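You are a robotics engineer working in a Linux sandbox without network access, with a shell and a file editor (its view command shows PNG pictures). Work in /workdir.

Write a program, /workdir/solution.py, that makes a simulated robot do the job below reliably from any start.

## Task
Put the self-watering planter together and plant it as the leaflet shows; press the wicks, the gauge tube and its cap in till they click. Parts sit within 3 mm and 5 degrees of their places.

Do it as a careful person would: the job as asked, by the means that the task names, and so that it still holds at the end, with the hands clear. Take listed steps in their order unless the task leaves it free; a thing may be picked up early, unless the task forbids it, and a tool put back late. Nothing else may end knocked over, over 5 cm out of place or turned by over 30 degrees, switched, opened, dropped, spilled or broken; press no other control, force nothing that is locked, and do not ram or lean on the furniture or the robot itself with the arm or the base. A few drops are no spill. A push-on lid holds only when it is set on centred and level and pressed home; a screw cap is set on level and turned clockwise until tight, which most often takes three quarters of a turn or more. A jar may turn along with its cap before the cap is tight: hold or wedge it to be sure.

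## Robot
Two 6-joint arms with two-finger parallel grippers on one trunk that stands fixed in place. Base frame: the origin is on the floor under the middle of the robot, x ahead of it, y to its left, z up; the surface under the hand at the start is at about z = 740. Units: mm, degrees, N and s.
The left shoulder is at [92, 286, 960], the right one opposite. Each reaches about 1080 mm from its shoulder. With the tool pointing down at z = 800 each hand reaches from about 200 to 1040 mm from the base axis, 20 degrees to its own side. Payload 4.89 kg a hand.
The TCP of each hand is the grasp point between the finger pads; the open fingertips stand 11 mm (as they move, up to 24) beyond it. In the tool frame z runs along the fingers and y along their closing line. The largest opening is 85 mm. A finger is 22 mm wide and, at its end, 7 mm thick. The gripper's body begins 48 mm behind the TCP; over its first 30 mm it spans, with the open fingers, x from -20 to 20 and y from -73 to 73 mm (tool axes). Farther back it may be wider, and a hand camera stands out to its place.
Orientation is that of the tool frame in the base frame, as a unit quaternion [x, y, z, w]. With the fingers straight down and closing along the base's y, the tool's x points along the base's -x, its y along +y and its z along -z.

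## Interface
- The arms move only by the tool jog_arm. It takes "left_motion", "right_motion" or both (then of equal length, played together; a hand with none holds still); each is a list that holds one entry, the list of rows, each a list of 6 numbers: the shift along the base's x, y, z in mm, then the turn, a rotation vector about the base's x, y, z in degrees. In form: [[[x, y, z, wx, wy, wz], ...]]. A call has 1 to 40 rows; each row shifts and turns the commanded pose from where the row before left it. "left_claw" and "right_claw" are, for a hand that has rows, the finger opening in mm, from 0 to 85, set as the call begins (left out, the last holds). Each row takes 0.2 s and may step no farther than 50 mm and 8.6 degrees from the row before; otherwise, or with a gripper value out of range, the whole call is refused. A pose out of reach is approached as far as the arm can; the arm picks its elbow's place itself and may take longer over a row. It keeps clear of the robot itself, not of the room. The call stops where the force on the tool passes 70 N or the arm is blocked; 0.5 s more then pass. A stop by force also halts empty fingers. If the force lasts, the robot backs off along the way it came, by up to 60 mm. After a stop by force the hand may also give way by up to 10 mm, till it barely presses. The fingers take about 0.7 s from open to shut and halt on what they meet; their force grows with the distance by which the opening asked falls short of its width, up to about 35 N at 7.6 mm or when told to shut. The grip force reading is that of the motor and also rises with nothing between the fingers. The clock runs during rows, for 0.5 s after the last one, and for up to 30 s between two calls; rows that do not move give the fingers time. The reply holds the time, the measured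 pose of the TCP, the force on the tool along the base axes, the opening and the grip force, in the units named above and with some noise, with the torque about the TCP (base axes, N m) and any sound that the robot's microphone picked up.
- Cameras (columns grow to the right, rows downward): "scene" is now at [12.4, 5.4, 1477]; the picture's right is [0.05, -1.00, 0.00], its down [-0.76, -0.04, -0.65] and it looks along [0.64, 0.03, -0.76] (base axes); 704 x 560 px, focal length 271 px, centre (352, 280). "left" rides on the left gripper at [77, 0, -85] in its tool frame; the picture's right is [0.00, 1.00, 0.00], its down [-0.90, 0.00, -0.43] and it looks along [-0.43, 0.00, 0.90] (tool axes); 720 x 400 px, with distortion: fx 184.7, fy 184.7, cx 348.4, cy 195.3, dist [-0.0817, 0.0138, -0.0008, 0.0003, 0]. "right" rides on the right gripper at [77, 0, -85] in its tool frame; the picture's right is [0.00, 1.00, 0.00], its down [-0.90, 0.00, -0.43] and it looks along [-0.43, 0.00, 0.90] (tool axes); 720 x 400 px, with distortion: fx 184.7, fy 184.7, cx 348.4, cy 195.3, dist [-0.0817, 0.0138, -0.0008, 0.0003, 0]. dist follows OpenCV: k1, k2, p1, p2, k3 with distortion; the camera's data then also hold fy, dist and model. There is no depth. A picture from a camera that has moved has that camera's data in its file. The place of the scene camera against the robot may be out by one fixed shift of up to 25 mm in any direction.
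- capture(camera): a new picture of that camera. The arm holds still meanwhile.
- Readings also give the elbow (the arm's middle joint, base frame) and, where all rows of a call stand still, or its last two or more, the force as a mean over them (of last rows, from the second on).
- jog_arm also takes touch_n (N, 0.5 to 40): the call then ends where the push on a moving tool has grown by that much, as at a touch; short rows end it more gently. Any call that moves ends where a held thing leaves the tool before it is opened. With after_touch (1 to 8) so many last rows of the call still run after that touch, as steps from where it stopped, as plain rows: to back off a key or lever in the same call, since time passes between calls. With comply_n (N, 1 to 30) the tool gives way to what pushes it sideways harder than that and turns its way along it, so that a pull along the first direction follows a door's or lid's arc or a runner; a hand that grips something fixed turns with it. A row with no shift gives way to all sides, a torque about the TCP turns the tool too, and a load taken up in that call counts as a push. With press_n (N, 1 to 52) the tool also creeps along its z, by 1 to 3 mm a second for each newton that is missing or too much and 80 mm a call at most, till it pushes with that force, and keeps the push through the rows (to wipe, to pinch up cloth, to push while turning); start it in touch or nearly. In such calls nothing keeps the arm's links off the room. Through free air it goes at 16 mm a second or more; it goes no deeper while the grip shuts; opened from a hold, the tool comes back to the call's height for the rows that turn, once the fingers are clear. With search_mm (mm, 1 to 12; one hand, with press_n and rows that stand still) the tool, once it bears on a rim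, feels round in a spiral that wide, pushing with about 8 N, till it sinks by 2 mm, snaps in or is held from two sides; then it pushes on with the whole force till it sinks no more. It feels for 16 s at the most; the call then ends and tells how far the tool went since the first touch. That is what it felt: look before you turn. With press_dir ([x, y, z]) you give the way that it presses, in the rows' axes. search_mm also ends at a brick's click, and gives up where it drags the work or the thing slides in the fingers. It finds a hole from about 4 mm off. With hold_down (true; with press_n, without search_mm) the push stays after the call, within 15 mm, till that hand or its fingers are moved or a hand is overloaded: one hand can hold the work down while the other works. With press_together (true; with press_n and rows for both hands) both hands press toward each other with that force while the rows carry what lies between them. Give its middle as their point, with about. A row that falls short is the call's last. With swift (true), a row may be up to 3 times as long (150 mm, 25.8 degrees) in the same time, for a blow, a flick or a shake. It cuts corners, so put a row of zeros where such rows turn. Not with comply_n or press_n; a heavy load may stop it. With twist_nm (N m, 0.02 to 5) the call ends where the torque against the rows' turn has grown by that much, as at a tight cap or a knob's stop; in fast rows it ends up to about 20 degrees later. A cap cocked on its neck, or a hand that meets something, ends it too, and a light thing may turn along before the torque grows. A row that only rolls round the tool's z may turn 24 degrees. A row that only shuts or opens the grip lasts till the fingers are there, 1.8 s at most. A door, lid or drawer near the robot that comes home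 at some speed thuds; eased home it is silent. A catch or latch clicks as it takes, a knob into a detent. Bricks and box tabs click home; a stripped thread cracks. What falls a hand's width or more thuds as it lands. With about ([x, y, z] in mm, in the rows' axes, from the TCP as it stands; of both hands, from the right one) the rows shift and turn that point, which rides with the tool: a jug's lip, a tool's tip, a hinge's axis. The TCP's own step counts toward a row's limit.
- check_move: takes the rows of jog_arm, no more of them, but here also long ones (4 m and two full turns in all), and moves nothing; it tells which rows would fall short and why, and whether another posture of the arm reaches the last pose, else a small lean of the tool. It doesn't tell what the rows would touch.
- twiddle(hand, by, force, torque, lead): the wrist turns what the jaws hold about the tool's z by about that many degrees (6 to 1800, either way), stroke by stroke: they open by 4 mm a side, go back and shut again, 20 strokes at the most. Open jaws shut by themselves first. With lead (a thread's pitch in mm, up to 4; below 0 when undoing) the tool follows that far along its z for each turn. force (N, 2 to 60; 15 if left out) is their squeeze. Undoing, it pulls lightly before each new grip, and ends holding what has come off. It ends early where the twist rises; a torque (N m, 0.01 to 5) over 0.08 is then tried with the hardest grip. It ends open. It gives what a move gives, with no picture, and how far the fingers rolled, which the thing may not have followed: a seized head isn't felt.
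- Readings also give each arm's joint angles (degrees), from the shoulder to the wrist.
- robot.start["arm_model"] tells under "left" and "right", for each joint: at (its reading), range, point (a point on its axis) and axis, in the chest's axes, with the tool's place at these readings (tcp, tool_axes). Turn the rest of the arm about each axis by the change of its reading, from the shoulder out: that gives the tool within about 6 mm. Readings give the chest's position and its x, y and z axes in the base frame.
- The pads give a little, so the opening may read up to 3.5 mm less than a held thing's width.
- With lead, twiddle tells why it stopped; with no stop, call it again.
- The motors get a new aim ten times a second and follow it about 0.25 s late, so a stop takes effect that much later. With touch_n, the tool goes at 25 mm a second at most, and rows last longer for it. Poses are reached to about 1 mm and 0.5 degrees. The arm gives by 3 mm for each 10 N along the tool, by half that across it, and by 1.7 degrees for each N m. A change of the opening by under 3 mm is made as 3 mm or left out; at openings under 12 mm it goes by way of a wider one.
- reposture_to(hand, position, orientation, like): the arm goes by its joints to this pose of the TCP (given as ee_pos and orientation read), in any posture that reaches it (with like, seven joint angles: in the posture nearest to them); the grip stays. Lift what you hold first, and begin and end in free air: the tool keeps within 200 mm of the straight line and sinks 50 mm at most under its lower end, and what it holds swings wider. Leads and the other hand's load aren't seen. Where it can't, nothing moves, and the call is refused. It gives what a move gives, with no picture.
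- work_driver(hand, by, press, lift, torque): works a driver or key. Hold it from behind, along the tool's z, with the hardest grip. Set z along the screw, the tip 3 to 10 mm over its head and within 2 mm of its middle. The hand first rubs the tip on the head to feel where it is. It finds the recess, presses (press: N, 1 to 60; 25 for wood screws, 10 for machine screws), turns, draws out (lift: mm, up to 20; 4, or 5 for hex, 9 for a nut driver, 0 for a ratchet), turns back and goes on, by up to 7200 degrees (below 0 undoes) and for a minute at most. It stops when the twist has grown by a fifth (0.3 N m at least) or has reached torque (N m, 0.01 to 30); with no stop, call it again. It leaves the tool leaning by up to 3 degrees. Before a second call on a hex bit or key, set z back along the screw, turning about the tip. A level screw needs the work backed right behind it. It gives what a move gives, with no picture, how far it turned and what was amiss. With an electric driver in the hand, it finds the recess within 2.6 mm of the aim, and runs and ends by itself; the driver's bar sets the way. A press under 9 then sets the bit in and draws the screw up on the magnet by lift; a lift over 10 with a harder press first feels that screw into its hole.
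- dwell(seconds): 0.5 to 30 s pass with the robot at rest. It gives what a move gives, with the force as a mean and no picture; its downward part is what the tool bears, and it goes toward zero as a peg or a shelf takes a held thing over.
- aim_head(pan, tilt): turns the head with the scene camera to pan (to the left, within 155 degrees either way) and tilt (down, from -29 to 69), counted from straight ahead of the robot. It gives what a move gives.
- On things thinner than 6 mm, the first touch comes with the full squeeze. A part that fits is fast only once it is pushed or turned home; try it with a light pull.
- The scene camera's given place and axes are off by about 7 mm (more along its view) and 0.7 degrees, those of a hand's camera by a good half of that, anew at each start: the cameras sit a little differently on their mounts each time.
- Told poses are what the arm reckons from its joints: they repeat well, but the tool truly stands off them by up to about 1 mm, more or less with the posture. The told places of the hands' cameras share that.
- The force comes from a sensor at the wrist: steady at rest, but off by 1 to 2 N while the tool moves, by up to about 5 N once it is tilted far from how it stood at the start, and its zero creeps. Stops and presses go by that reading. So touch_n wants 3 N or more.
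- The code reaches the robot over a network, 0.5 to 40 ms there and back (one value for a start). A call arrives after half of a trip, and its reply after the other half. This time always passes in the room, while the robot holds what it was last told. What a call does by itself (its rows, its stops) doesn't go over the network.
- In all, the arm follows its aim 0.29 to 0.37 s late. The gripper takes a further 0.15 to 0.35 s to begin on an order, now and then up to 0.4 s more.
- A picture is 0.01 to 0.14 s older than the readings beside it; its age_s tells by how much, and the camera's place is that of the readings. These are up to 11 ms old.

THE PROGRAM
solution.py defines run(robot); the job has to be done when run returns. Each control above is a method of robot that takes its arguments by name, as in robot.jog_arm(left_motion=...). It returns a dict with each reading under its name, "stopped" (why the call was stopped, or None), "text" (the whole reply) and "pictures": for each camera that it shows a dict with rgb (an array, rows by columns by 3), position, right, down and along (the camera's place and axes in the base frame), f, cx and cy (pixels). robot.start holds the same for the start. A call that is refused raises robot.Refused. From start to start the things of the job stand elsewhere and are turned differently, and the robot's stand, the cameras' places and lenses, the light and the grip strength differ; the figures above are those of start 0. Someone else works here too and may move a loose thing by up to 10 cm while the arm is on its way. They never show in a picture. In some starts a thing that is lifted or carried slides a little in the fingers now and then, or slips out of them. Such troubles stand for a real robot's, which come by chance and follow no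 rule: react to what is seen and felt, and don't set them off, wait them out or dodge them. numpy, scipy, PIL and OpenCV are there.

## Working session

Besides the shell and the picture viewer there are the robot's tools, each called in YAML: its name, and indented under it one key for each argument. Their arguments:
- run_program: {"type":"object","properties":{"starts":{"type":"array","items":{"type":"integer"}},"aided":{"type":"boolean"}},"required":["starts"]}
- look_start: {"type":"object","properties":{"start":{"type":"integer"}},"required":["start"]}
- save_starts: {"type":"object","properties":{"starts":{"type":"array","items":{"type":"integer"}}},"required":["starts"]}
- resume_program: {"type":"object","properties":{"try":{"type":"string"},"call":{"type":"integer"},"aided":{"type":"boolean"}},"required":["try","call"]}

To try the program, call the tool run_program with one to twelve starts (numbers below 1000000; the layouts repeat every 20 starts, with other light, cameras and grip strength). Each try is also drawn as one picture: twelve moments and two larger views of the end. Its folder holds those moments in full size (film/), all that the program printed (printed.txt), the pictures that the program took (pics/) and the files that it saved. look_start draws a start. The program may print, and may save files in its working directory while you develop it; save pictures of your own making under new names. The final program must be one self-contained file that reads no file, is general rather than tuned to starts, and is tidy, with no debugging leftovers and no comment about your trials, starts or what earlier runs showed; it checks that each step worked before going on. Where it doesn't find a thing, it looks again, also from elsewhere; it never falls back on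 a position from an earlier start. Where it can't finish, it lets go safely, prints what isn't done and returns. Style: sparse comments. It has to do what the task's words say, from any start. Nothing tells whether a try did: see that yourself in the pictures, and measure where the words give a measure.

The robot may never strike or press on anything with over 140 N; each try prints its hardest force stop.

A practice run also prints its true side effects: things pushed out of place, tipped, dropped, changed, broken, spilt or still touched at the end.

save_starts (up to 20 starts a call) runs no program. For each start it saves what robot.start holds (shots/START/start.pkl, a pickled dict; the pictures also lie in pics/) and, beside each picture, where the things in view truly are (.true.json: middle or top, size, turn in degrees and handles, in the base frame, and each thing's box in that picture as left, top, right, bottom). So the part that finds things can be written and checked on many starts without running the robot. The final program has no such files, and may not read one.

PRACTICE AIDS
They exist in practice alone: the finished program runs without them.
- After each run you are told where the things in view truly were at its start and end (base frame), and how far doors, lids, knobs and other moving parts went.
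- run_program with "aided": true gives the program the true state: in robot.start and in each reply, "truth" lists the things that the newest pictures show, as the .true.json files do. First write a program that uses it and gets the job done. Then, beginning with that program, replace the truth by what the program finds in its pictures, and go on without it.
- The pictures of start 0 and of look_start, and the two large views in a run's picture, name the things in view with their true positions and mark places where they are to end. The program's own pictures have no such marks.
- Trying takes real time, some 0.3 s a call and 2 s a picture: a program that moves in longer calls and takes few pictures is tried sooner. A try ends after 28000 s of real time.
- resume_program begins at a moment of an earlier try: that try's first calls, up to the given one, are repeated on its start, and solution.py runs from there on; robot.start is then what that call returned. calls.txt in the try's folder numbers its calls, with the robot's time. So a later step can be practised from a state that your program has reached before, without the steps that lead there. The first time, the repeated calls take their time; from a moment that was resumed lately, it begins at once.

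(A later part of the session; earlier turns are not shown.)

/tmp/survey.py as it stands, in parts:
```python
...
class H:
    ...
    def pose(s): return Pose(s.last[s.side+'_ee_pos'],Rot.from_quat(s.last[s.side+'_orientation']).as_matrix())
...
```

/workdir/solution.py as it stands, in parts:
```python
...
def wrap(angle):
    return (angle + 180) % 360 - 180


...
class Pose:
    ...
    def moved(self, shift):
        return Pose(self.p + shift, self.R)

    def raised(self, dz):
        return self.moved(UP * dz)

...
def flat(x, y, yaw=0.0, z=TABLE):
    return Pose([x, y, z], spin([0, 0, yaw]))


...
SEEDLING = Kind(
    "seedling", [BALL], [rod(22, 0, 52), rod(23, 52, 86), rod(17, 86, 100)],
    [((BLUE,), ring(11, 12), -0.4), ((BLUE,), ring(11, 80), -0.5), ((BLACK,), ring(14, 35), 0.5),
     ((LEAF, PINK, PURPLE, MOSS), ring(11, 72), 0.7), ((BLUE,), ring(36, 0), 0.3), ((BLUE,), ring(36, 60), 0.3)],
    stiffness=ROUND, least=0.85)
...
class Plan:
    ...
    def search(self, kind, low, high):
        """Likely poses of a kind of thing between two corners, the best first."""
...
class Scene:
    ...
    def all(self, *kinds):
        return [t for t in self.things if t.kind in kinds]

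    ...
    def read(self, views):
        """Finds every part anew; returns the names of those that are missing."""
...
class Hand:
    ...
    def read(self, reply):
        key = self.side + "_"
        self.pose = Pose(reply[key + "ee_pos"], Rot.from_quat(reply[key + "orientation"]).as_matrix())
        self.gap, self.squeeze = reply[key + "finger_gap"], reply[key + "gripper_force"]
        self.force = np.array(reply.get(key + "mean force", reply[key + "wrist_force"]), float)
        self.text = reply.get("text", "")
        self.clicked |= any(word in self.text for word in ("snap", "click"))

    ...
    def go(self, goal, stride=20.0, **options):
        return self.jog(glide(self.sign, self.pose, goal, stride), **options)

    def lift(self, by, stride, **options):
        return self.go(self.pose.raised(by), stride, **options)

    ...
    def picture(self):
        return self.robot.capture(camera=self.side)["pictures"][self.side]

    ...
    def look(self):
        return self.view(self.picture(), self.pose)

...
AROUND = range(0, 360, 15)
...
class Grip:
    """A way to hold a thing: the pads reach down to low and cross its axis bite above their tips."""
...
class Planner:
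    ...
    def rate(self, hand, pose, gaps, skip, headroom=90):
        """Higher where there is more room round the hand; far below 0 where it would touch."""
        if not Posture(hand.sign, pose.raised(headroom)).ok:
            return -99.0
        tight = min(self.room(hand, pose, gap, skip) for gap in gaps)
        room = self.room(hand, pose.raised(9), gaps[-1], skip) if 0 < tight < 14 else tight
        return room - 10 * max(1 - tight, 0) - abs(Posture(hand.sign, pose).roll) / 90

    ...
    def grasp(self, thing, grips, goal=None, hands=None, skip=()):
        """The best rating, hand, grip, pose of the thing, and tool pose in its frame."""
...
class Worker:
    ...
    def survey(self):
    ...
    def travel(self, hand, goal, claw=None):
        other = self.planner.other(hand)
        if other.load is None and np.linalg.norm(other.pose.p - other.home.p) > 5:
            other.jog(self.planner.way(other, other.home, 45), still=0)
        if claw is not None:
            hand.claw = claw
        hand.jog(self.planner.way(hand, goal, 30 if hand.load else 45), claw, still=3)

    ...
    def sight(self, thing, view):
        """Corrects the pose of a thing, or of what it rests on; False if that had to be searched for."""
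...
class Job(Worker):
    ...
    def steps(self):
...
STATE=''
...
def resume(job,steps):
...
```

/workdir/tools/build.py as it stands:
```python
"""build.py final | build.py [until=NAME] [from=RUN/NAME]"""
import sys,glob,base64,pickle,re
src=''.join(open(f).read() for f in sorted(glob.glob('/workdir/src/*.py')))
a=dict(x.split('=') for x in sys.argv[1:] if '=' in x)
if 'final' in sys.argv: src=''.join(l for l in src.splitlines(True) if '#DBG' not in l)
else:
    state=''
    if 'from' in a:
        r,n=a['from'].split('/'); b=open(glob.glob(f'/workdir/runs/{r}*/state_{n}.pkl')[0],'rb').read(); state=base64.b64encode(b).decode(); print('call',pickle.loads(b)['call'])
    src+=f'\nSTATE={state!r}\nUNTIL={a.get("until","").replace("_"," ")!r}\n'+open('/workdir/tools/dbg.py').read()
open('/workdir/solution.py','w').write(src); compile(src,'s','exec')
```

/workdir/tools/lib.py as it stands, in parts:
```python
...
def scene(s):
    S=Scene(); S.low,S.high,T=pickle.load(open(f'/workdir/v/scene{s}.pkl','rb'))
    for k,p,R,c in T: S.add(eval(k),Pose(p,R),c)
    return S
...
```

```bash
cd /workdir && cat > /tmp/t.py <<'E'
import glob,re,numpy as np
for d in sorted(glob.glob('/workdir/runs/01[467]*'))+['/workdir/runs/023_start11']:
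    W={}; cur=None; free=[]; held=[]
    L=open(d+'/log.txt').read().split('\n')
    for i,l in enumerate(L):
        m=re.match(r'\d+ take (\w+ ?\w*) \[',l)
        if m: cur=m[1].split()[-1]; free=[]; held=[]; st=0
        f=re.search(r'~ [lr] .* F \[\S+ \S+ (\S+)\]',l)
        if cur and f and st==0: free.append(float(f[1]))
        if cur and re.match(r'\d+ +gap ',l): st=1
        if cur and f and st==1: held.append(float(f[1]))
        if cur and re.match(r'\d+ +over ',l):
            W.setdefault(cur,[]).append(np.mean(free[:2])-np.mean(held[1:])); cur=None
    print(d.split('/')[-1],{k:round(float(np.mean(v)),2) for k,v in W.items() if k in('seedling','basket','deck','wick')})
E
python /tmp/t.py; sed -n 38,46p runs/023_start11/solution.py >/dev/null; tail -32 runs/023_start11/solution.py | cut -c1-200
```

```text
014_start0 {'wick': 0.99, 'deck': 2.7, 'basket': 0.13, 'seedling': 0.2}
014_start1 {'wick': 0.37, 'deck': 1.97, 'basket': 0.1, 'seedling': 0.26}
014_start2 {'wick': -0.01}
014_start3 {'wick': -0.33, 'deck': 2.31}
016_start4 {'wick': 0.15, 'deck': 2.83, 'basket': -0.01, 'seedling': 0.39}
016_start5 {'wick': 0.48, 'deck': 2.2}
016_start6 {'wick': -1.05, 'deck': 2.07, 'basket': 0.13, 'seedling': 0.3}
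016_start7 {'wick': -0.78, 'deck': 3.2, 'basket': 0.08, 'seedling': 0.19}
016_start8 {'wick': -0.07}
016_start9 {'wick': 1.5, 'deck': 1.98, 'basket': -0.02, 'seedling': 0.39}
017_start10 {'wick': 0.09, 'deck': 2.27, 'basket': -0.03}
017_start11 {'wick': 0.49, 'deck': 2.53, 'basket': 0.06}
017_start12 {'wick': 0.17, 'deck': 2.57, 'basket': 0.2, 'seedling': 0.32}
017_start13 {'wick': -0.01, 'deck': 2.23, 'basket': 0.04, 'seedling': 0.52}
017_start14 {'wick': -0.06}
023_start11 {}
        mid=P([0,0,6 if t.kind is LYING_WICK else C[0]['size'][2]/2])
        q=min(C,key=lambda q:np.linalg.norm(q['centre']-mid)); e=q['centre']-mid
        if t.colour and t.kind is SEEDLING: e=e-flat(0,0,q['yaw'],0)({'green':(0,0,0),'pink':(1,-1,0),'purple':(0,1.4,0),'white':(.7,-.7,0)}[t.colour])
        d=np.linalg.norm(e)
        if key in('wick','basket') and d>30 and not(key=='basket' and len(C)==4): continue
        if t is h.load: note('   T held' if d>2 or abs(q['tilt']-P.tilt)>2 and t.kind is not LYING_WICK else '~ T held',t,e,'tilt',q['tilt'],'yaw',wrap(q['yaw']-P.yaw))
        elif not any(t is k.load for k in JOB[0].hands) and (d>3.5 or q['tilt'] not in (0,1,2,90)) and np.linalg.norm(e-FLAGGED.get(id(t),99))>2.5:
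            FLAGGED[id(t)]=e; note('   T off',t,mid,e,'tilt',q['tilt'])

def run(robot):
    job=Job(robot); resume(job,job.steps())
    for colour in PLANTS:
        t=next(t for t in job.scene.all(SEEDLING) if t.colour==colour)
        score,hand,g,t.pose,tool=job.planner.grasp(t,[GRIPS[SEEDLING]])
        job.travel(hand,(t.pose*tool).raised(85),63); job.sight(t,hand.look())
        hand.go((t.pose*tool).raised(70),12,still=3); job.sight(t,hand.look())
        if hand.go(t.pose*tool,4,touch_n=4): print('touch',hand.pose.p-(t.pose*tool).p)
        out=[]; c=45.5
        try:
          for k in range(6):
            while c>38:
                hand.grip(c+3.5); f0=hand.force[2]; hand.grip(c)
                if hand.squeeze>=1.0: break
                c-=0.4
            s=f'{c:.1f}:{hand.gap}/{hand.squeeze}'
            p=hand.pose; hand.lift(12,4,still=3); s+=f'>{hand.squeeze},w{f0-hand.force[2]:.1f}'
            hand.jog([hand.pose.moved([x,0,0]) for x in (10,0,-10,0)]); hand.go(p,3); s+=f'>{hand.squeeze}'
            out.append(s); c+=0.4
        except Trouble as e: out.append(f'LEFT {c}:{hand.gap}')
        print(colour,*out)
        hand.grip(63); hand.lift(100,10)
    hand.grip(0); hand.grip(0); print('shut',hand.gap,hand.squeeze)
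```

```bash
cd /workdir && sed -n 24,33p runs/023_start11/log.txt | cut -c1-150; echo; awk 'NR>=95 && NR<=112' runs/023_start11/log.txt | cut -c1-150; echo; awk '/== green seedling/{f=1} f' runs/017_start13/log.txt | head -16 | cut -c1-150
```

```text
406 ~ r [459.6 -302.1 802.5] err [0.0 0.0 0.0] [0.0 0.0 0.0] F [0.2 0.4 0.0] gap 43.30 0.00 t 785.20
407 ~ r [459.6 -302.1 802.5] err [0.0 0.0 0.0] [0.0 0.0 0.0] F [0.2 0.4 0.0] gap 45.90 0.00 t 786.60
408 ~ r [459.6 -302.1 802.6] err [0.0 0.0 0.1] [0.0 0.0 0.0] F [0.2 0.4 0.1] gap 42.50 1.10 t 788.00
409 ~ r [459.4 -302.1 814.9] err [-0.2 0.0 0.3] [-0.0 0.0 -0.0] F [-0.7 0.0 -1.4] gap 42.50 0.50 t 790.00
410 ~ r [459.6 -302.1 814.6] err [0.2 0.0 -0.3] [0.0 0.0 0.0] F [-0.5 0.5 -0.7] gap 42.50 0.40 t 791.80
411 ~ r [459.5 -302.2 802.5] err [-0.1 -0.1 -0.1] [-0.0 0.0 -0.0] F [0.1 -0.3 0.0] gap 42.50 0.20 t 793.80
412 ~ r [459.5 -302.2 802.5] err [0.0 0.0 0.0] [0.0 0.0 0.0] F [0.1 -0.4 0.0] gap 46.20 0.10 t 795.90
413 ~ r [459.5 -302.2 802.5] err [0.0 0.0 0.0] [0.0 0.0 0.0] F [0.1 -0.3 0.1] gap 42.90 0.80 t 797.30
414 ~ r [459.4 -302.2 802.5] err [-0.1 0.0 0.0] [0.0 0.0 0.0] F [0.0 -0.4 0.1] gap 45.50 0.10 t 798.70
415 ~ r [459.4 -302.2 802.5] err [0.0 0.0 0.0] [0.0 0.0 0.0] F [0.1 -0.4 0.1] gap 42.90 0.20 t 800.10

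471 ~ r [606.4 -347.6 802.8] err [0.0 0.0 0.0] [0.0 0.0 0.0] F [-0.4 0.0 0.5] gap 42.90 0.10 t 887.90
472 ~ r [606.4 -347.6 802.8] err [0.0 0.0 0.0] [0.0 0.0 0.0] F [-0.4 -0.0 0.5] gap 45.90 0.10 t 889.30
473 ~ r [606.4 -347.6 802.8] err [0.0 0.0 0.0] [0.0 0.0 0.0] F [-0.4 -0.1 0.7] gap 42.50 0.90 t 890.70
474 ~ r [606.4 -347.6 802.8] err [0.0 0.0 0.0] [0.0 0.0 0.0] F [-0.3 -0.1 0.5] gap 45.10 0.10 t 892.10
475 ~ r [606.4 -347.6 802.9] err [0.0 0.0 0.1] [0.0 0.0 0.0] F [-0.3 -0.1 0.7] gap 42.20 1.30 t 893.50
476 ~ r [606.6 -347.7 814.3] err [0.2 -0.1 -0.6] [0.0 0.0 0.0] F [-0.5 0.4 -1.3] gap 42.20 1.50 t 895.50
477 ~ r [606.4 -347.6 814.5] err [-0.2 0.1 0.2] [0.0 0.0 0.0] F [-0.2 0.3 -0.7] gap 42.20 1.80 t 897.30
478 ~ r [606.2 -347.9 803.1] err [-0.2 -0.3 0.2] [0.0 0.0 0.0] F [-0.1 0.3 -0.1] gap 42.20 1.90 t 899.10
479 ~ r [606.2 -347.9 803.1] err [0.0 0.0 0.0] [0.0 0.0 0.0] F [-0.0 0.3 0.3] gap 45.50 0.10 t 900.60
480 ~ r [606.2 -347.8 803.1] err [0.0 0.1 0.0] [0.0 0.0 0.0] F [-0.1 0.4 0.5] gap 42.50 1.50 t 902.00
481 ~ r [606.4 -348.0 814.4] err [0.2 -0.2 -0.7] [0.0 0.0 0.0] F [-0.3 0.4 -0.9] gap 42.50 1.40 t 904.00
482 ~ r [606.7 -347.9 814.7] err [0.3 0.1 0.3] [0.0 0.0 0.0] F [-0.0 -0.1 -0.6] gap 42.50 1.30 t 905.80
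483 ~ r [606.5 -347.7 803.3] err [0.3 0.1 0.2] [0.0 0.0 0.0] F [0.2 0.8 -0.7] gap 42.50 1.10 t 907.60
484 ~ r [606.5 -347.7 803.3] err [0.0 0.0 0.0] [0.0 0.0 0.0] F [0.1 0.9 -0.4] gap 45.90 0.10 t 909.00
485 ~ r [606.5 -347.7 803.4] err [0.0 0.0 0.1] [0.0 0.0 0.0] F [0.2 0.9 -0.1] gap 42.50 0.90 t 910.40
486 ~ r [606.5 -347.7 803.4] err [0.0 0.0 0.0] [0.0 0.0 0.0] F [0.2 0.8 -0.2] gap 45.10 0.20 t 911.90
487 ~ r [606.5 -347.7 803.4] err [0.0 0.0 0.0] [0.0 0.0 0.0] F [0.2 0.9 -0.2] gap 42.50 0.90 t 913.30
488 ~ r [606.5 -347.7 803.3] err [0.0 0.0 -0.1] [0.0 0.0 0.0] F [0.1 0.9 -0.2] gap 45.50 0.10 t 914.70

360 == green seedling
360 take green seedling [1011.2 -320.7 740.0] right score 8.77 yaw [0.0 -12.0 0.0] 0.00
361 ~ l [339.5 380.1 1090.2] err [-0.5 0.1 0.2] [0.0 0.0 -0.1] F [0.0 -0.1 0.1] gap 66.10 t 747.50
362 ~ r [1006.8 -321.9 889.4] err [0.9 -1.2 -0.3] [-0.2 0.4 -0.0] F [0.3 0.1 -0.0] gap 63.30 t 752.10
363 ~ view 363
363   see green seedling q 0.87 by [-0.8 0.4 -0.0] 0.00
364 ~ r [1005.2 -320.3 877.9] err [0.1 0.0 0.2] [0.2 -0.1 -0.1] F [0.6 0.1 -0.1] gap 63.30 t 753.70
365 ~ view 365
365   see green seedling q 0.89 by [-0.3 0.1 -0.0] -0.00
366 ~ r [1004.9 -320.0 804.3] err [0.1 0.2 -0.4] [-0.2 -0.1 -0.0] F [0.2 0.0 0.1] gap 63.30 t 758.70
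367 ~ r [1004.9 -320.1 804.6] err [0.0 -0.1 0.3] [0.0 0.0 0.0] F [0.1 -0.0 0.5] gap 40.90 t 761.00
367   gap 40.90 force [0.1 -0.0 0.5] off [-0.0 0.1 0.2]
368 ~ r [1005.3 -320.1 823.9] err [0.4 0.0 -0.7] [-0.0 -0.0 -0.0] F [-0.4 0.2 -1.4] gap 40.90 t 762.70
369 ~ r [1005.5 -319.8 888.9] err [0.2 0.3 0.0] [-0.0 -0.0 -0.0] F [-0.0 0.1 -1.0] gap 40.90 t 764.80
369 bring green seedling score 11.52 [5.8 -10.6 0.0] 30.00
370 ~ r [672.7 178.7 966.0] err [-0.9 -0.2 -0.3] [0.5 0.0 -0.1] F [0.5 -0.0 -0.4] gap 40.90 t 771.80
```

```bash
cd /workdir && export OMP_NUM_THREADS=1 OPENBLAS_NUM_THREADS=1
cat > /tmp/probe.py <<'E'

def run(robot):
    job=Job(robot); steps=resume(job,job.steps())
    if not STATE: job.survey()
    for colour in ('green','purple','pink','white'):
        t=next(t for t in job.scene.all(SEEDLING) if t.colour==colour); out=[]
        grip=Grip(43,41,6,20,tilts=(0,12,-12))
        score,hand,grip,t.pose,tool=job.planner.grasp(t,[grip])
        if score<0: print(colour,'skip'); continue
        job.travel(hand,(t.pose*tool).raised(85),63); job.sight(t,hand.look())
        hand.go((t.pose*tool).raised(70),8,still=3); job.sight(t,hand.look())
        if hand.go(t.pose*tool,4,touch_n=4): out.append('touch')
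        c=47.6 if colour in('pink','white') else 43.6
        try:
            for k in range(4):
                ph='A'
                while c>36:
                    hand.grip(c+3.5); hand.grip(c)
                    if hand.squeeze>=0.6: break
                    c-=0.4
                out.append(f'{c:.1f}:{hand.gap}/{hand.squeeze}'); ph='B'
                hand.grip(c-3.05); out[-1]+=f'>{hand.gap}/{hand.squeeze}'
                c+=0.4
        except Trouble: out.append(f'LEFT{ph} {c:.1f} {hand.gap}')
        for _ in range(2):
            with suppress(Trouble): hand.grip(63)
        hand.lift(85,10)
        print(colour,*out)
E
python tools/build.py && cat /tmp/probe.py >> solution.py
```

```text
(no output)
```

run_program:
  starts: [10,11]
  aided: true

```text
start 10: the program ran to its end; ended at 230 s after 131 calls; force stops 0; side effects: sw plant0 broken; sw plant1 broken; sw plant2 broken; sw plant3 broken; picture: runs/032_start10/film.png
truly, at the start (base frame, mm): stoneware trough middle [594.0, -62.0, 777.0], turned 94.0 degrees; planter deck middle [737.0, 20.0, 752.0], turned -90.0 degrees; gauge float middle [690.0, 359.0, 799.0], turned 175.0 degrees; mesh basket middle [556.0, 296.0, 762.0], turned -179.0 degrees; green shamrock seedling middle [482.0, -13.0, 790.0], turned 162.0 degrees; green plant label middle [749.0, -367.0, 769.0], turned -75.0 degrees; mesh basket middle [461.0, 355.0, 762.0], turned -74.0 degrees; pink cyclamen seedling middle [473.0, -291.0, 792.0], turned 83.0 degrees; pink plant label middle [791.0, -356.0, 769.0], turned -75.0 degrees; mesh basket middle [434.0, 86.0, 762.0], turned 47.0 degrees; purple shamrock seedling middle [382.0, -311.0, 790.0], turned -77.0 degrees; purple plant label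 middle [771.0, -279.0, 769.0], turned -75.0 degrees; mesh basket middle [554.0, 189.0, 762.0], turned 78.0 degrees; white cyclamen seedling middle [445.0, -96.0, 792.0], turned -79.0 degrees; white plant label middle [729.0, -290.0, 769.0], turned -75.0 degrees; clay wick middle [746.0, 429.0, 764.0], turned 175.0 degrees
truly, at the end (base frame, mm): stoneware trough middle [594.0, -62.0, 777.0], turned 94.0 degrees; planter deck middle [737.0, 20.0, 752.0], turned -90.0 degrees; gauge float middle [690.0, 359.0, 799.0], turned 175.0 degrees; mesh basket middle [556.0, 296.0, 762.0], turned -179.0 degrees; green shamrock seedling middle [482.0, -13.0, 790.0], turned 162.0 degrees; green plant label middle [749.0, -367.0, 769.0], turned -75.0 degrees; mesh basket middle [461.0, 355.0, 762.0], turned -74.0 degrees; pink cyclamen seedling middle [473.0, -293.0, 792.0], turned 83.0 degrees; pink plant label middle [791.0, -356.0, 769.0], turned -75.0 degrees; mesh basket middle [434.0, 86.0, 762.0], turned 47.0 degrees; purple shamrock seedling middle [382.0, -311.0, 790.0], turned -78.0 degrees; purple plant label middle [771.0, -279.0, 769.0], turned -75.0 degrees; mesh basket middle [554.0, 189.0, 762.0], turned 78.0 degrees; white cyclamen seedling middle [445.0, -97.0, 792.0], turned -79.0 degrees; white plant label middle [729.0, -290.0, 769.0], turned -75.0 degrees; clay wick middle [450.0, 178.0, 746.0], turned -37.0 degrees
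green 41.6:41.5/0.9 LEFTB 41.6 39.1
purple 41.6:41.5/1.6 LEFTB 41.6 38.4
pink 46.0:46.2/0.6 LEFTB 46.0 43.2
white 43.2:43.5/1.5 LEFTB 43.2 41.1

start 11: the program ran to its end; ended at 240 s after 141 calls; force stops 0; side effects: sw plant0 broken; sw plant1 broken; sw plant2 broken; sw plant3 broken; picture: runs/032_start11/film.png
truly, at the start (base frame, mm): stoneware trough middle [595.0, 20.0, 777.0], turned -90.0 degrees; planter deck middle [737.0, 20.0, 752.0], turned -90.0 degrees; gauge float middle [727.0, 355.0, 799.0], turned 178.0 degrees; mesh basket middle [483.0, 143.0, 762.0], turned -157.0 degrees; green shamrock seedling middle [458.0, -301.0, 790.0], turned -170.0 degrees; green plant label middle [749.0, -365.0, 769.0], turned -90.0 degrees; mesh basket middle [477.0, 303.0, 762.0], turned -74.0 degrees; pink cyclamen seedling middle [579.0, -255.0, 792.0], turned -52.0 degrees; pink plant label middle [793.0, -366.0, 769.0], turned -90.0 degrees; mesh basket middle [903.0, 315.0, 762.0], turned -107.0 degrees; purple shamrock seedling middle [607.0, -347.0, 790.0], turned -86.0 degrees; purple plant label middle [793.0, -286.0, 769.0], turned -90.0 degrees; mesh basket middle [576.0, 374.0, 762.0], turned 178.0 degrees; white cyclamen seedling middle [472.0, -213.0, 792.0], turned 85.0 degrees; white plant label middle [749.0, -285.0, 769.0], turned -90.0 degrees; clay wick middle [779.0, 428.0, 764.0], turned 178.0 degrees
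truly, at the end (base frame, mm): stoneware trough middle [595.0, 20.0, 777.0], turned -90.0 degrees; planter deck middle [737.0, 20.0, 752.0], turned -90.0 degrees; gauge float middle [727.0, 355.0, 799.0], turned 178.0 degrees; mesh basket middle [483.0, 143.0, 762.0], turned -157.0 degrees; green shamrock seedling middle [459.0, -302.0, 790.0], turned -170.0 degrees; green plant label middle [749.0, -365.0, 769.0], turned -90.0 degrees; mesh basket middle [477.0, 303.0, 762.0], turned -74.0 degrees; pink cyclamen seedling middle [579.0, -256.0, 792.0], turned -53.0 degrees; pink plant label middle [793.0, -366.0, 769.0], turned -90.0 degrees; mesh basket middle [903.0, 315.0, 762.0], turned -107.0 degrees; purple shamrock seedling middle [607.0, -347.0, 790.0], turned -86.0 degrees; purple plant label middle [793.0, -286.0, 769.0], turned -90.0 degrees; mesh basket middle [576.0, 374.0, 762.0], turned 178.0 degrees; white cyclamen seedling middle [472.0, -213.0, 792.0], turned 86.0 degrees; white plant label middle [749.0, -285.0, 769.0], turned -90.0 degrees; clay wick middle [779.0, 428.0, 764.0], turned 178.0 degrees
green 42.4:42.5/1.3 LEFTB 42.4 39.2
purple 42.4:42.5/0.6 LEFTB 42.4 40.7
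pink 44.0:44.0/0.8>42.5/6.0 43.6:44.0/0.6 LEFTB 43.6 41.1
white 42.4:42.5/1.2 LEFTB 42.4 39.6
```

```bash
cd /workdir && export OMP_NUM_THREADS=1 OPENBLAS_NUM_THREADS=1
cat > /tmp/probe.py <<'E'

def tr(hand,colour):
    T=hand.picture()['truth']; T=T['things'] if isinstance(T,dict) else T
    q=next(q for q in T if q['name'].startswith(colour) and 'seedl' in q['name']); return np.array(q['centre']),q['tilt']
def run(robot):
    job=Job(robot); steps=resume(job,job.steps())
    if not STATE: job.survey()
    for colour in ('green','purple','pink','white'):
        t=next(t for t in job.scene.all(SEEDLING) if t.colour==colour); out=[]
        grip=Grip(43,41,6,20,tilts=(0,12,-12))
        score,hand,grip,t.pose,tool=job.planner.grasp(t,[grip])
        if score<0: print(colour,'skip'); continue
        job.travel(hand,(t.pose*tool).raised(85),63); job.sight(t,hand.look())
        hand.go((t.pose*tool).raised(70),8,still=3); job.sight(t,hand.look())
        if hand.go(t.pose*tool,4,touch_n=4): out.append('touch')
        c=47.6 if colour in('pink','white') else 43.6
        try:
            for limit in (.5,.5,1.0,1.0,1.5):
                ph='A'
                while c>36:
                    hand.grip(c+3.5); hand.grip(c)
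                    if hand.squeeze>=limit: break
                    c-=0.4
                out.append(f'{c:.1f}:{hand.gap}/{hand.squeeze}'); ph='L'
                p=hand.pose; a,_=tr(hand,colour); hand.lift(15,3,still=3); b,_=tr(hand,colour)
                if b[2]-a[2]<8: out[-1]+=' STAYS'; hand.go(p,3); c-=.4; continue
                ph='C'; hand.lift(110,15); hand.go(hand.pose.moved([-60,90,0]),30); hand.go(p.raised(125),30); hand.go(p.raised(15),12,still=3)
                b,tilt=tr(hand,colour); out[-1]+=f'>{hand.squeeze} '+''.join(f'{v:+.0f}' for v in b-a-(hand.pose.p-p.p))+f' t{tilt};'
                hand.go(p,3)
        except Trouble: out.append(f'LEFT{ph} {c:.1f} {hand.gap}')
        for _ in range(2):
            with suppress(Trouble): hand.grip(63)
        hand.lift(85,10)
        print(colour,*out)
E
python tools/build.py && cat /tmp/probe.py >> solution.py
```

```text
(no output)
```

run_program:
  starts: [10,11,6]
  aided: true

```text
start 10: the program ran to its end; ended at 515 s after 318 calls; force stops 0; side effects: sw plant0 broken; sw plant2 broken; sw plant3 broken; picture: runs/033_start10/film.png
truly, at the start (base frame, mm): stoneware trough middle [594.0, -62.0, 777.0], turned 94.0 degrees; planter deck middle [737.0, 20.0, 752.0], turned -90.0 degrees; gauge float middle [690.0, 359.0, 799.0], turned 175.0 degrees; mesh basket middle [556.0, 296.0, 762.0], turned -179.0 degrees; green shamrock seedling middle [482.0, -13.0, 790.0], turned 162.0 degrees; green plant label middle [749.0, -367.0, 769.0], turned -75.0 degrees; mesh basket middle [461.0, 355.0, 762.0], turned -74.0 degrees; pink cyclamen seedling middle [473.0, -291.0, 792.0], turned 83.0 degrees; pink plant label middle [791.0, -356.0, 769.0], turned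 -75.0 degrees; mesh basket middle [434.0, 86.0, 762.0], turned 47.0 degrees; purple shamrock seedling middle [382.0, -311.0, 790.0], turned -77.0 degrees; purple plant label middle [771.0, -279.0, 769.0], turned -75.0 degrees; mesh basket middle [554.0, 189.0, 762.0], turned 78.0 degrees; white cyclamen seedling middle [445.0, -96.0, 792.0], turned -79.0 degrees; white plant label middle [729.0, -290.0, 769.0], turned -75.0 degrees; clay wick middle [746.0, 429.0, 764.0], turned 175.0 degrees
truly, at the end (base frame, mm): stoneware trough middle [594.0, -62.0, 777.0], turned 94.0 degrees; planter deck middle [737.0, 20.0, 752.0], turned -90.0 degrees; gauge float middle [690.0, 359.0, 799.0], turned 175.0 degrees; mesh basket middle [556.0, 296.0, 762.0], turned -179.0 degrees; green shamrock seedling middle [482.0, -15.0, 790.0], turned 161.0 degrees; green plant label middle [749.0, -367.0, 769.0], turned -75.0 degrees; mesh basket middle [461.0, 355.0, 762.0], turned -74.0 degrees; pink cyclamen seedling middle [476.0, -293.0, 792.0], turned 82.0 degrees; pink plant label middle [791.0, -356.0, 769.0], turned -75.0 degrees; mesh basket middle [434.0, 86.0, 762.0], turned 47.0 degrees; purple shamrock seedling middle [382.0, -311.0, 790.0], turned -79.0 degrees; purple plant label middle [771.0, -279.0, 769.0], turned -75.0 degrees; mesh basket middle [554.0, 189.0, 762.0], turned 78.0 degrees; white cyclamen seedling middle [438.0, -86.0, 792.0], turned -81.0 degrees; white plant label middle [729.0, -290.0, 769.0], turned -75.0 degrees; clay wick middle [450.0, 178.0, 746.0], turned -37.0 degrees
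green 41.6:41.5/1.1>0.9 +0+0-0 t0; 41.6:42.2/0.7>0.4 -0+0-0 t0; 40.8:41.1/2.6>2.2 -0-0-0 t0; LEFTA 40.8 41.1
purple 41.6:42.2/1.8>0.7 -0-1+0 t0; 41.6:42.2/0.7>1.2 +0-0-0 t0; 41.2:41.5/1.1>1.5 +0+0+0 t0; 40.8:41.5/1.6>1.6 +0+0+0 t0; LEFTA 40.8 41.1
pink 45.6:45.9/0.7>0.6 +1+0-0 t2; 45.6:45.9/0.6>0.9 +0-0+0 t3; 45.2:45.9/1.1>1.5 +0+0-0 t0; 45.2:45.9/1.0>0.4 +0-0-0 t2; 44.8:44.9/4.1>3.9 +0-0-0 t0;
white 43.2:43.5/1.1>1.4 -0+1-1 t4; 43.2:43.5/0.8>0.5 -0+2-1 t8; 40.8:41.1/1.4>1.0 +1-1+0 t0; LEFTA 40.4 40.1

start 11: the program ran to its end; ended at 544 s after 343 calls; force stops 0; side effects: sw plant0 broken; sw plant1 broken; sw plant3 broken; picture: runs/033_start11/film.png
truly, at the start (base frame, mm): stoneware trough middle [595.0, 20.0, 777.0], turned -90.0 degrees; planter deck middle [737.0, 20.0, 752.0], turned -90.0 degrees; gauge float middle [727.0, 355.0, 799.0], turned 178.0 degrees; mesh basket middle [483.0, 143.0, 762.0], turned -157.0 degrees; green shamrock seedling middle [458.0, -301.0, 790.0], turned -170.0 degrees; green plant label middle [749.0, -365.0, 769.0], turned -90.0 degrees; mesh basket middle [477.0, 303.0, 762.0], turned -74.0 degrees; pink cyclamen seedling middle [579.0, -255.0, 792.0], turned -52.0 degrees; pink plant label middle [793.0, -366.0, 769.0], turned -90.0 degrees; mesh basket middle [903.0, 315.0, 762.0], turned -107.0 degrees; purple shamrock seedling middle [607.0, -347.0, 790.0], turned -86.0 degrees; purple plant label middle [793.0, -286.0, 769.0], turned -90.0 degrees; mesh basket middle [576.0, 374.0, 762.0], turned 178.0 degrees; white cyclamen seedling middle [472.0, -213.0, 792.0], turned 85.0 degrees; white plant label middle [749.0, -285.0, 769.0], turned -90.0 degrees; clay wick middle [779.0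, 428.0, 764.0], turned 178.0 degrees
truly, at the end (base frame, mm): stoneware trough middle [595.0, 20.0, 777.0], turned -90.0 degrees; planter deck middle [737.0, 20.0, 752.0], turned -90.0 degrees; gauge float middle [727.0, 355.0, 799.0], turned 178.0 degrees; mesh basket middle [483.0, 143.0, 762.0], turned -157.0 degrees; green shamrock seedling middle [459.0, -301.0, 790.0], turned -170.0 degrees; green plant label middle [749.0, -365.0, 769.0], turned -90.0 degrees; mesh basket middle [477.0, 303.0, 762.0], turned -74.0 degrees; pink cyclamen seedling middle [581.0, -255.0, 792.0], turned -53.0 degrees; pink plant label middle [793.0, -366.0, 769.0], turned -90.0 degrees; mesh basket middle [903.0, 315.0, 762.0], turned -107.0 degrees; purple shamrock seedling middle [608.0, -347.0, 790.0], turned -87.0 degrees; mesh basket middle [576.0, 374.0, 762.0], turned 178.0 degrees; white cyclamen seedling middle [467.0, -217.0, 789.0], turned 77.0 degrees; white plant label middle [749.0, -285.0, 769.0], turned -90.0 degrees; clay wick middle [779.0, 428.0, 764.0], turned 178.0 degrees; clay wick middle [614.0, 286.0, 746.0], turned 69.0 degrees
green 42.0:42.9/0.9>0.6 -0+0-0 t1; 42.0:42.9/1.0>0.9 +0-1-1 t0; 42.0:42.5/1.2>1.3 +0+0+0 t0; 41.6:42.2/2.1>1.9 +0-1-0 t0; LEFTA 41.6 41.4
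purple 42.0:42.5/1.3>1.0 -0-0-0 t0; 42.0:42.5/0.7>0.5 +0-0+0 t0; 41.6:42.5/1.6>1.4 -0-0-0 t0; 41.6:42.5/1.0>1.3 +0+0+0 t0; 41.6:42.2/2.1>1.3 -0+1-0 t0;
pink 43.2:43.7/1.5>0.8 -0-0+0 t0; 43.2:44.0/0.8>0.9 +0-0+1 t1; 42.8:43.7/1.0>0.8 +0+0+0 t0; 42.4:43.7/1.9>1.7 +0+1-0 t0; LEFTA 42.4 42.5
white 42.4:42.9/0.6>0.5 -4-2-7 t15; 38.4:38.9/0.5 STAYS 38.0:38.5/1.7 STAYS 37.2:37.7/1.4>0.7 +2+2-2 t16; LEFTA 37.2 37.7

start 6: the program ran to its end; ended at 588 s after 356 calls; force stops 0; side effects: none; picture: runs/033_start6/film.png
truly, at the start (base frame, mm): stoneware trough middle [514.0, -45.0, 777.0], turned 171.0 degrees; planter deck middle [787.0, 20.0, 752.0], turned -90.0 degrees; gauge float middle [809.0, 335.0, 799.0], turned -154.0 degrees; mesh basket middle [562.0, 324.0, 762.0], turned -63.0 degrees; green shamrock seedling middle [723.0, -229.0, 790.0], turned -174.0 degrees; green plant label middle [814.0, -352.0, 769.0], turned -94.0 degrees; mesh basket middle [660.0, 114.0, 762.0], turned -13.0 degrees; pink cyclamen seedling middle [486.0, -341.0, 792.0], turned -33.0 degrees; pink plant label middle [858.0, -355.0, 769.0], turned -94.0 degrees; mesh basket middle [459.0, 308.0, 762.0], turned 127.0 degrees; purple shamrock seedling middle [633.0, -233.0, 790.0], turned 61.0 degrees; purple plant label middle [863.0, -275.0, 769.0], turned -94.0 degrees; mesh basket middle [670.0, 324.0, 762.0], turned 171.0 degrees; white cyclamen seedling middle [665.0, -335.0, 792.0], turned 119.0 degrees; white plant label middle [819.0, -272.0, 769.0], turned -94.0 degrees; clay wick middle [822.0, 424.0, 764.0], turned -154.0 degrees
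truly, at the end (base frame, mm): stoneware trough middle [514.0, -45.0, 777.0], turned 171.0 degrees; planter deck middle [787.0, 20.0, 752.0], turned -90.0 degrees; gauge float middle [809.0, 335.0, 799.0], turned -154.0 degrees; mesh basket middle [562.0, 324.0, 762.0], turned -63.0 degrees; green shamrock seedling middle [722.0, -229.0, 790.0], turned -174.0 degrees; green plant label middle [814.0, -352.0, 769.0], turned -94.0 degrees; mesh basket middle [660.0, 114.0, 762.0], turned -13.0 degrees; pink cyclamen seedling middle [481.0, -341.0, 792.0], turned -31.0 degrees; pink plant label middle [858.0, -355.0, 769.0], turned -94.0 degrees; mesh basket middle [459.0, 308.0, 762.0], turned 127.0 degrees; purple shamrock seedling middle [634.0, -233.0, 790.0], turned 60.0 degrees; purple plant label middle [863.0, -275.0, 769.0], turned -94.0 degrees; mesh basket middle [670.0, 324.0, 762.0], turned 171.0 degrees; white cyclamen seedling middle [663.0, -333.0, 792.0], turned 119.0 degrees; white plant label middle [819.0, -272.0, 769.0], turned -94.0 degrees; clay wick middle [474.0, 181.0, 746.0], turned -146.0 degrees
green 42.4:42.5/0.7>0.6 -0+0-1 t0; 41.6:42.5/1.0>1.1 -0+0-1 t0; 41.6:42.5/1.5>1.3 +0+1-0 t0; 41.6:41.9/2.0>1.6 -0-1-0 t0; 41.6:42.5/1.5>1.4 -0+0+0 t0;
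purple 42.4:42.5/0.8>1.3 -0+0+0 t0; 42.4:42.8/0.6>0.1 +1-0-0 t0; 41.6:41.9/1.4>1.1 -0-0-0 t0; 41.6:42.5/1.1>0.8 -0+0+0 t0; 41.6:41.9/1.5>1.8 -0-0+0 t0;
pink 42.0:42.5/1.6>0.7 -1-0-1 t2; 42.0:42.8/0.7>1.1 -1+0-2 t8; 41.6:41.9/1.5>1.6 +1+0+1 t0; 41.6:42.5/1.1>1.0 -0-0-0 t1; 41.2:41.9/1.9>2.4 +0+0+0 t0;
white 44.4:45.0/2.1>1.5 -1-0+0 t0; 44.4:45.3/1.4>1.5 -1+0-0 t2; 44.0:45.0/1.5>1.5 +0-0+0 t0; 44.0:44.3/4.6>4.7 +1-1-0 t0; 44.0:44.3/4.2>5.2 +0+0+0 t1;
```

```bash
cd /workdir && export OMP_NUM_THREADS=1 OPENBLAS_NUM_THREADS=1
cat > /tmp/probe.py <<'E'

def tr(hand,colour):
    T=hand.picture()['truth']; T=T['things'] if isinstance(T,dict) else T
    q=next((q for q in T if q['name'].startswith(colour) and 'seedl' in q['name']),None); return (np.array(q['centre']),q['tilt']) if q else (np.zeros(3),-1)
def run(robot):
    job=Job(robot); steps=resume(job,job.steps())
    if not STATE: job.survey()
    for colour in ('pink','white','green'):
        t=next(t for t in job.scene.all(SEEDLING) if t.colour==colour); out=[]; used=[]
        for rep in range(4 if colour!='green' else 3):
            tilt=0 if colour=='green' else (32,-32)[rep%2]
            tool=(Grip(43,31,-2,20) if tilt else Grip(43,41,6,20)).tool(0,tilt)
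            opts=[(min(job.planner.rate(h,flat(*t.pose.p[:2],a)*tool,(43,63),[t]),6)+min([abs(wrap(2*(a-u)))/20 for u in used]+[4])+min(h.sign*t.pose.p[1]/100,0),a,i) for a in AROUND for i,h in enumerate(job.hands)]
            score,a,i=max(opts); hand=job.hands[i]; used.append(a)
            if score<0: out.append('skip'); continue
            t.pose=flat(*t.pose.p[:2],a)
            try:
                ph='T'
                for back in (95,55):
                    q=t.pose*tool; q=q.moved(-q.z*back)
                    if back>90: job.travel(hand,q,63)
                    else: hand.go(q,8,still=3)
                    job.sight(t,hand.look())
                if hand.go(t.pose*tool,4,touch_n=4): out.append('touch')
                c=45.6 if tilt else 43.6; ph='A'
                while c>36:
                    hand.grip(c+3.5); hand.grip(c)
                    if hand.squeeze>=.5: break
                    c-=0.4
                out.append(f'[{tilt}] {c:.1f}:{hand.gap}/{hand.squeeze}'); ph='L'
                p=hand.pose; a,_=tr(hand,colour); hand.lift(15,3,still=3); b,_=tr(hand,colour)
                if b[2]-a[2]<8: out[-1]+=' STAYS'
                else:
                    ph='C'; hand.lift(110,15); hand.go(hand.pose.moved([-60,90,0]),30); hand.go(p.raised(125),30); hand.go(p.raised(15),12,still=3)
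                    b,tilt=tr(hand,colour); out[-1]+=f'>{hand.squeeze} '+''.join(f'{v:+.0f}' for v in b-a-(hand.pose.p-p.p))+f' t{tilt};'
                hand.go(p.raised(2),3)
            except Trouble as e: out.append(f'LEFT{ph} {hand.gap} {str(e)[-60:] if ph=="T" else ""}'); rep=9
            for _ in range(2):
                with suppress(Trouble): hand.grip(63)
            hand.go(hand.pose.moved(-hand.pose.z*90),10)
            if rep==9: break
        print(colour,*out)
E
python tools/build.py && cat /tmp/probe.py >> solution.py
```

```text
(no output)
```

run_program:
  starts: [10,11,7]
  aided: true

```text
start 10: the program ran to its end; ended at 602 s after 360 calls; force stops 0; side effects: none; picture: runs/034_start10/film.png
truly, at the start (base frame, mm): stoneware trough middle [594.0, -62.0, 777.0], turned 94.0 degrees; planter deck middle [737.0, 20.0, 752.0], turned -90.0 degrees; gauge float middle [690.0, 359.0, 799.0], turned 175.0 degrees; mesh basket middle [556.0, 296.0, 762.0], turned -179.0 degrees; green shamrock seedling middle [482.0, -13.0, 790.0], turned 162.0 degrees; green plant label middle [749.0, -367.0, 769.0], turned -75.0 degrees; mesh basket middle [461.0, 355.0, 762.0], turned -74.0 degrees; pink cyclamen seedling middle [473.0, -291.0, 792.0], turned 83.0 degrees; pink plant label middle [791.0, -356.0, 769.0], turned -75.0 degrees; mesh basket middle [434.0, 86.0, 762.0], turned 47.0 degrees; purple shamrock seedling middle [382.0, -311.0, 790.0], turned -77.0 degrees; purple plant label middle [771.0, -279.0, 769.0], turned -75.0 degrees; mesh basket middle [554.0, 189.0, 762.0], turned 78.0 degrees; white cyclamen seedling middle [445.0, -96.0, 792.0], turned -79.0 degrees; white plant label middle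 [729.0, -290.0, 769.0], turned -75.0 degrees; clay wick middle [746.0, 429.0, 764.0], turned 175.0 degrees
truly, at the end (base frame, mm): stoneware trough middle [594.0, -62.0, 777.0], turned 94.0 degrees; planter deck middle [737.0, 20.0, 752.0], turned -90.0 degrees; gauge float middle [690.0, 359.0, 799.0], turned 175.0 degrees; mesh basket middle [556.0, 296.0, 762.0], turned -179.0 degrees; green shamrock seedling middle [482.0, -13.0, 790.0], turned 161.0 degrees; green plant label middle [749.0, -367.0, 769.0], turned -75.0 degrees; mesh basket middle [461.0, 355.0, 762.0], turned -74.0 degrees; pink cyclamen seedling middle [384.0, -266.0, 763.0], turned 86.0 degrees; pink plant label middle [791.0, -356.0, 769.0], turned -75.0 degrees; mesh basket middle [434.0, 86.0, 762.0], turned 47.0 degrees; purple shamrock seedling middle [382.0, -311.0, 790.0], turned -77.0 degrees; purple plant label middle [771.0, -279.0, 769.0], turned -75.0 degrees; mesh basket middle [554.0, 189.0, 762.0], turned 78.0 degrees; white cyclamen seedling middle [448.0, -98.0, 792.0], turned -75.0 degrees; white plant label middle [729.0, -290.0, 769.0], turned -75.0 degrees; clay wick middle [450.0, 178.0, 746.0], turned -37.0 degrees
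pink [32] 41.6:42.5/1.3>1.7 +0+0+0 t0; [-32] 42.0:42.5/0.7>0.1 -91+24-44 t85; LEFTT 85.3 the pink seedling is not to be found
white [32] 42.4:42.5/1.6>0.6 +0+1-0 t0; [-32] 42.0:42.8/0.6>0.9 +1-0-0 t0; [32] 42.0:42.5/0.7>1.5 -0+1+0 t0; [-32] 41.6:42.2/1.2>1.2 -0+0+0 t0;
green [0] 42.4:42.5/1.0>0.7 -0+0-1 t0; [0] 41.6:41.5/1.6>0.7 +0-0+1 t0; [0] 43.2:42.8/1.0 STAYS

start 11: the program ran to its end; ended at 440 s after 255 calls; force stops 0; side effects: none; picture: runs/034_start11/film.png
truly, at the start (base frame, mm): stoneware trough middle [595.0, 20.0, 777.0], turned -90.0 degrees; planter deck middle [737.0, 20.0, 752.0], turned -90.0 degrees; gauge float middle [727.0, 355.0, 799.0], turned 178.0 degrees; mesh basket middle [483.0, 143.0, 762.0], turned -157.0 degrees; green shamrock seedling middle [458.0, -301.0, 790.0], turned -170.0 degrees; green plant label middle [749.0, -365.0, 769.0], turned -90.0 degrees; mesh basket middle [477.0, 303.0, 762.0], turned -74.0 degrees; pink cyclamen seedling middle [579.0, -255.0, 792.0], turned -52.0 degrees; pink plant label middle [793.0, -366.0, 769.0], turned -90.0 degrees; mesh basket middle [903.0, 315.0, 762.0], turned -107.0 degrees; purple shamrock seedling middle [607.0, -347.0, 790.0], turned -86.0 degrees; purple plant label middle [793.0, -286.0, 769.0], turned -90.0 degrees; mesh basket middle [576.0, 374.0, 762.0], turned 178.0 degrees; white cyclamen seedling middle [472.0, -213.0, 792.0], turned 85.0 degrees; white plant label middle [749.0, -285.0, 769.0], turned -90.0 degrees; clay wick middle [779.0, 428.0, 764.0], turned 178.0 degrees
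truly, at the end (base frame, mm): stoneware trough middle [595.0, 20.0, 777.0], turned -90.0 degrees; planter deck middle [737.0, 20.0, 752.0], turned -90.0 degrees; gauge float middle [727.0, 355.0, 799.0], turned 178.0 degrees; mesh basket middle [483.0, 143.0, 762.0], turned -157.0 degrees; green shamrock seedling middle [459.0, -302.0, 790.0], turned -170.0 degrees; green plant label middle [749.0, -365.0, 769.0], turned -90.0 degrees; mesh basket middle [477.0, 303.0, 762.0], turned -74.0 degrees; pink cyclamen seedling middle [580.0, -258.0, 792.0], turned -56.0 degrees; pink plant label middle [793.0, -366.0, 769.0], turned -90.0 degrees; mesh basket middle [903.0, 315.0, 762.0], turned -107.0 degrees; purple shamrock seedling middle [607.0, -347.0, 790.0], turned -86.0 degrees; purple plant label middle [793.0, -286.0, 769.0], turned -90.0 degrees; mesh basket middle [576.0, 374.0, 762.0], turned 178.0 degrees; white cyclamen seedling middle [472.0, -213.0, 792.0], turned 85.0 degrees; white plant label middle [749.0, -285.0, 769.0], turned -90.0 degrees; clay wick middle [614.0, 286.0, 746.0], turned 69.0 degrees
pink [32] 42.4:42.5/1.0>0.5 +0+0+0 t0; [-32] 41.6:42.2/0.8>1.3 -0-0+0 t0; [32] 42.0:42.5/1.2>0.9 -1-1-0 t0; [-32] 42.4:42.5/0.8>1.1 -0+0-0 t0;
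white LEFTT 63.6 no free way for the right hand
green [0] 42.4:42.9/0.5>0.3 +1-0-0 t0; [0] 42.8:42.9/0.5>0.6 +0-0-0 t0; [0] 42.8:42.9/0.7>0.4 +0+1+0 t0;

start 7: the program ran to its end; ended at 722 s after 412 calls; force stops 0; side effects: none; picture: runs/034_start7/film.png
truly, at the start (base frame, mm): stoneware trough middle [651.0, 45.0, 777.0], turned -87.0 degrees; planter deck middle [787.0, 70.0, 752.0], turned -90.0 degrees; gauge float middle [720.0, 408.0, 799.0], turned 177.0 degrees; mesh basket middle [497.0, 236.0, 762.0], turned 172.0 degrees; green shamrock seedling middle [547.0, -326.0, 790.0], turned 88.0 degrees; green plant label middle [774.0, -284.0, 769.0], turned -92.0 degrees; mesh basket middle [588.0, 369.0, 762.0], turned 114.0 degrees; pink cyclamen seedling middle [480.0, 27.0, 792.0], turned -95.0 degrees; pink plant label middle [818.0, -285.0, 769.0], turned -92.0 degrees; mesh basket middle [468.0, 135.0, 762.0], turned -17.0 degrees; purple shamrock seedling middle [467.0, -130.0, 790.0], turned -131.0 degrees; purple plant label middle [821.0, -205.0, 769.0], turned -92.0 degrees; mesh basket middle [386.0, 320.0, 762.0], turned 61.0 degrees; white cyclamen seedling middle [714.0, -297.0, 792.0], turned -179.0 degrees; white plant label middle [777.0, -204.0, 769.0], turned -92.0 degrees; clay wick middle [774.0, 480.0, 764.0], turned 177.0 degrees
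truly, at the end (base frame, mm): stoneware trough middle [651.0, 45.0, 777.0], turned -87.0 degrees; planter deck middle [787.0, 70.0, 752.0], turned -90.0 degrees; gauge float middle [720.0, 408.0, 799.0], turned 177.0 degrees; mesh basket middle [497.0, 236.0, 762.0], turned 172.0 degrees; green shamrock seedling middle [545.0, -326.0, 790.0], turned 86.0 degrees; green plant label middle [774.0, -284.0, 769.0], turned -92.0 degrees; mesh basket middle [588.0, 369.0, 762.0], turned 114.0 degrees; pink cyclamen seedling middle [480.0, 26.0, 792.0], turned -94.0 degrees; pink plant label middle [818.0, -285.0, 769.0], turned -92.0 degrees; mesh basket middle [468.0, 135.0, 762.0], turned -17.0 degrees; purple shamrock seedling middle [467.0, -130.0, 790.0], turned -131.0 degrees; purple plant label middle [821.0, -205.0, 769.0], turned -92.0 degrees; mesh basket middle [386.0, 320.0, 762.0], turned 61.0 degrees; white cyclamen seedling middle [712.0, -302.0, 792.0], turned -156.0 degrees; white plant label middle [777.0, -204.0, 769.0], turned -92.0 degrees; gauge tube middle [723.0, 468.0, 802.0], turned 177.0 degrees
pink [32] 41.6:41.5/1.1>1.6 -0-1+0 t0; [-32] 41.2:42.0/1.1>1.2 -0-0+0 t0; [32] 41.2:41.5/1.2>1.2 -0+0-0 t0; [-32] 41.6:42.0/1.0>1.0 +0-0+0 t0;
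white [32] 42.4:42.5/0.7>0.8 +0+0-0 t0; [-32] 42.4:42.7/1.1>0.6 +0+0-0 t0; [32] 42.8:42.5/0.5 STAYS [-32] 43.2:43.9/0.5 STAYS
green [0] 42.0:42.0/0.7>1.6 +1+1-0 t0; [0] 41.2:41.5/1.6>1.4 -0-0-0 t0; [0] 41.6:42.0/1.3>0.5 -0-0+0 t0;
```

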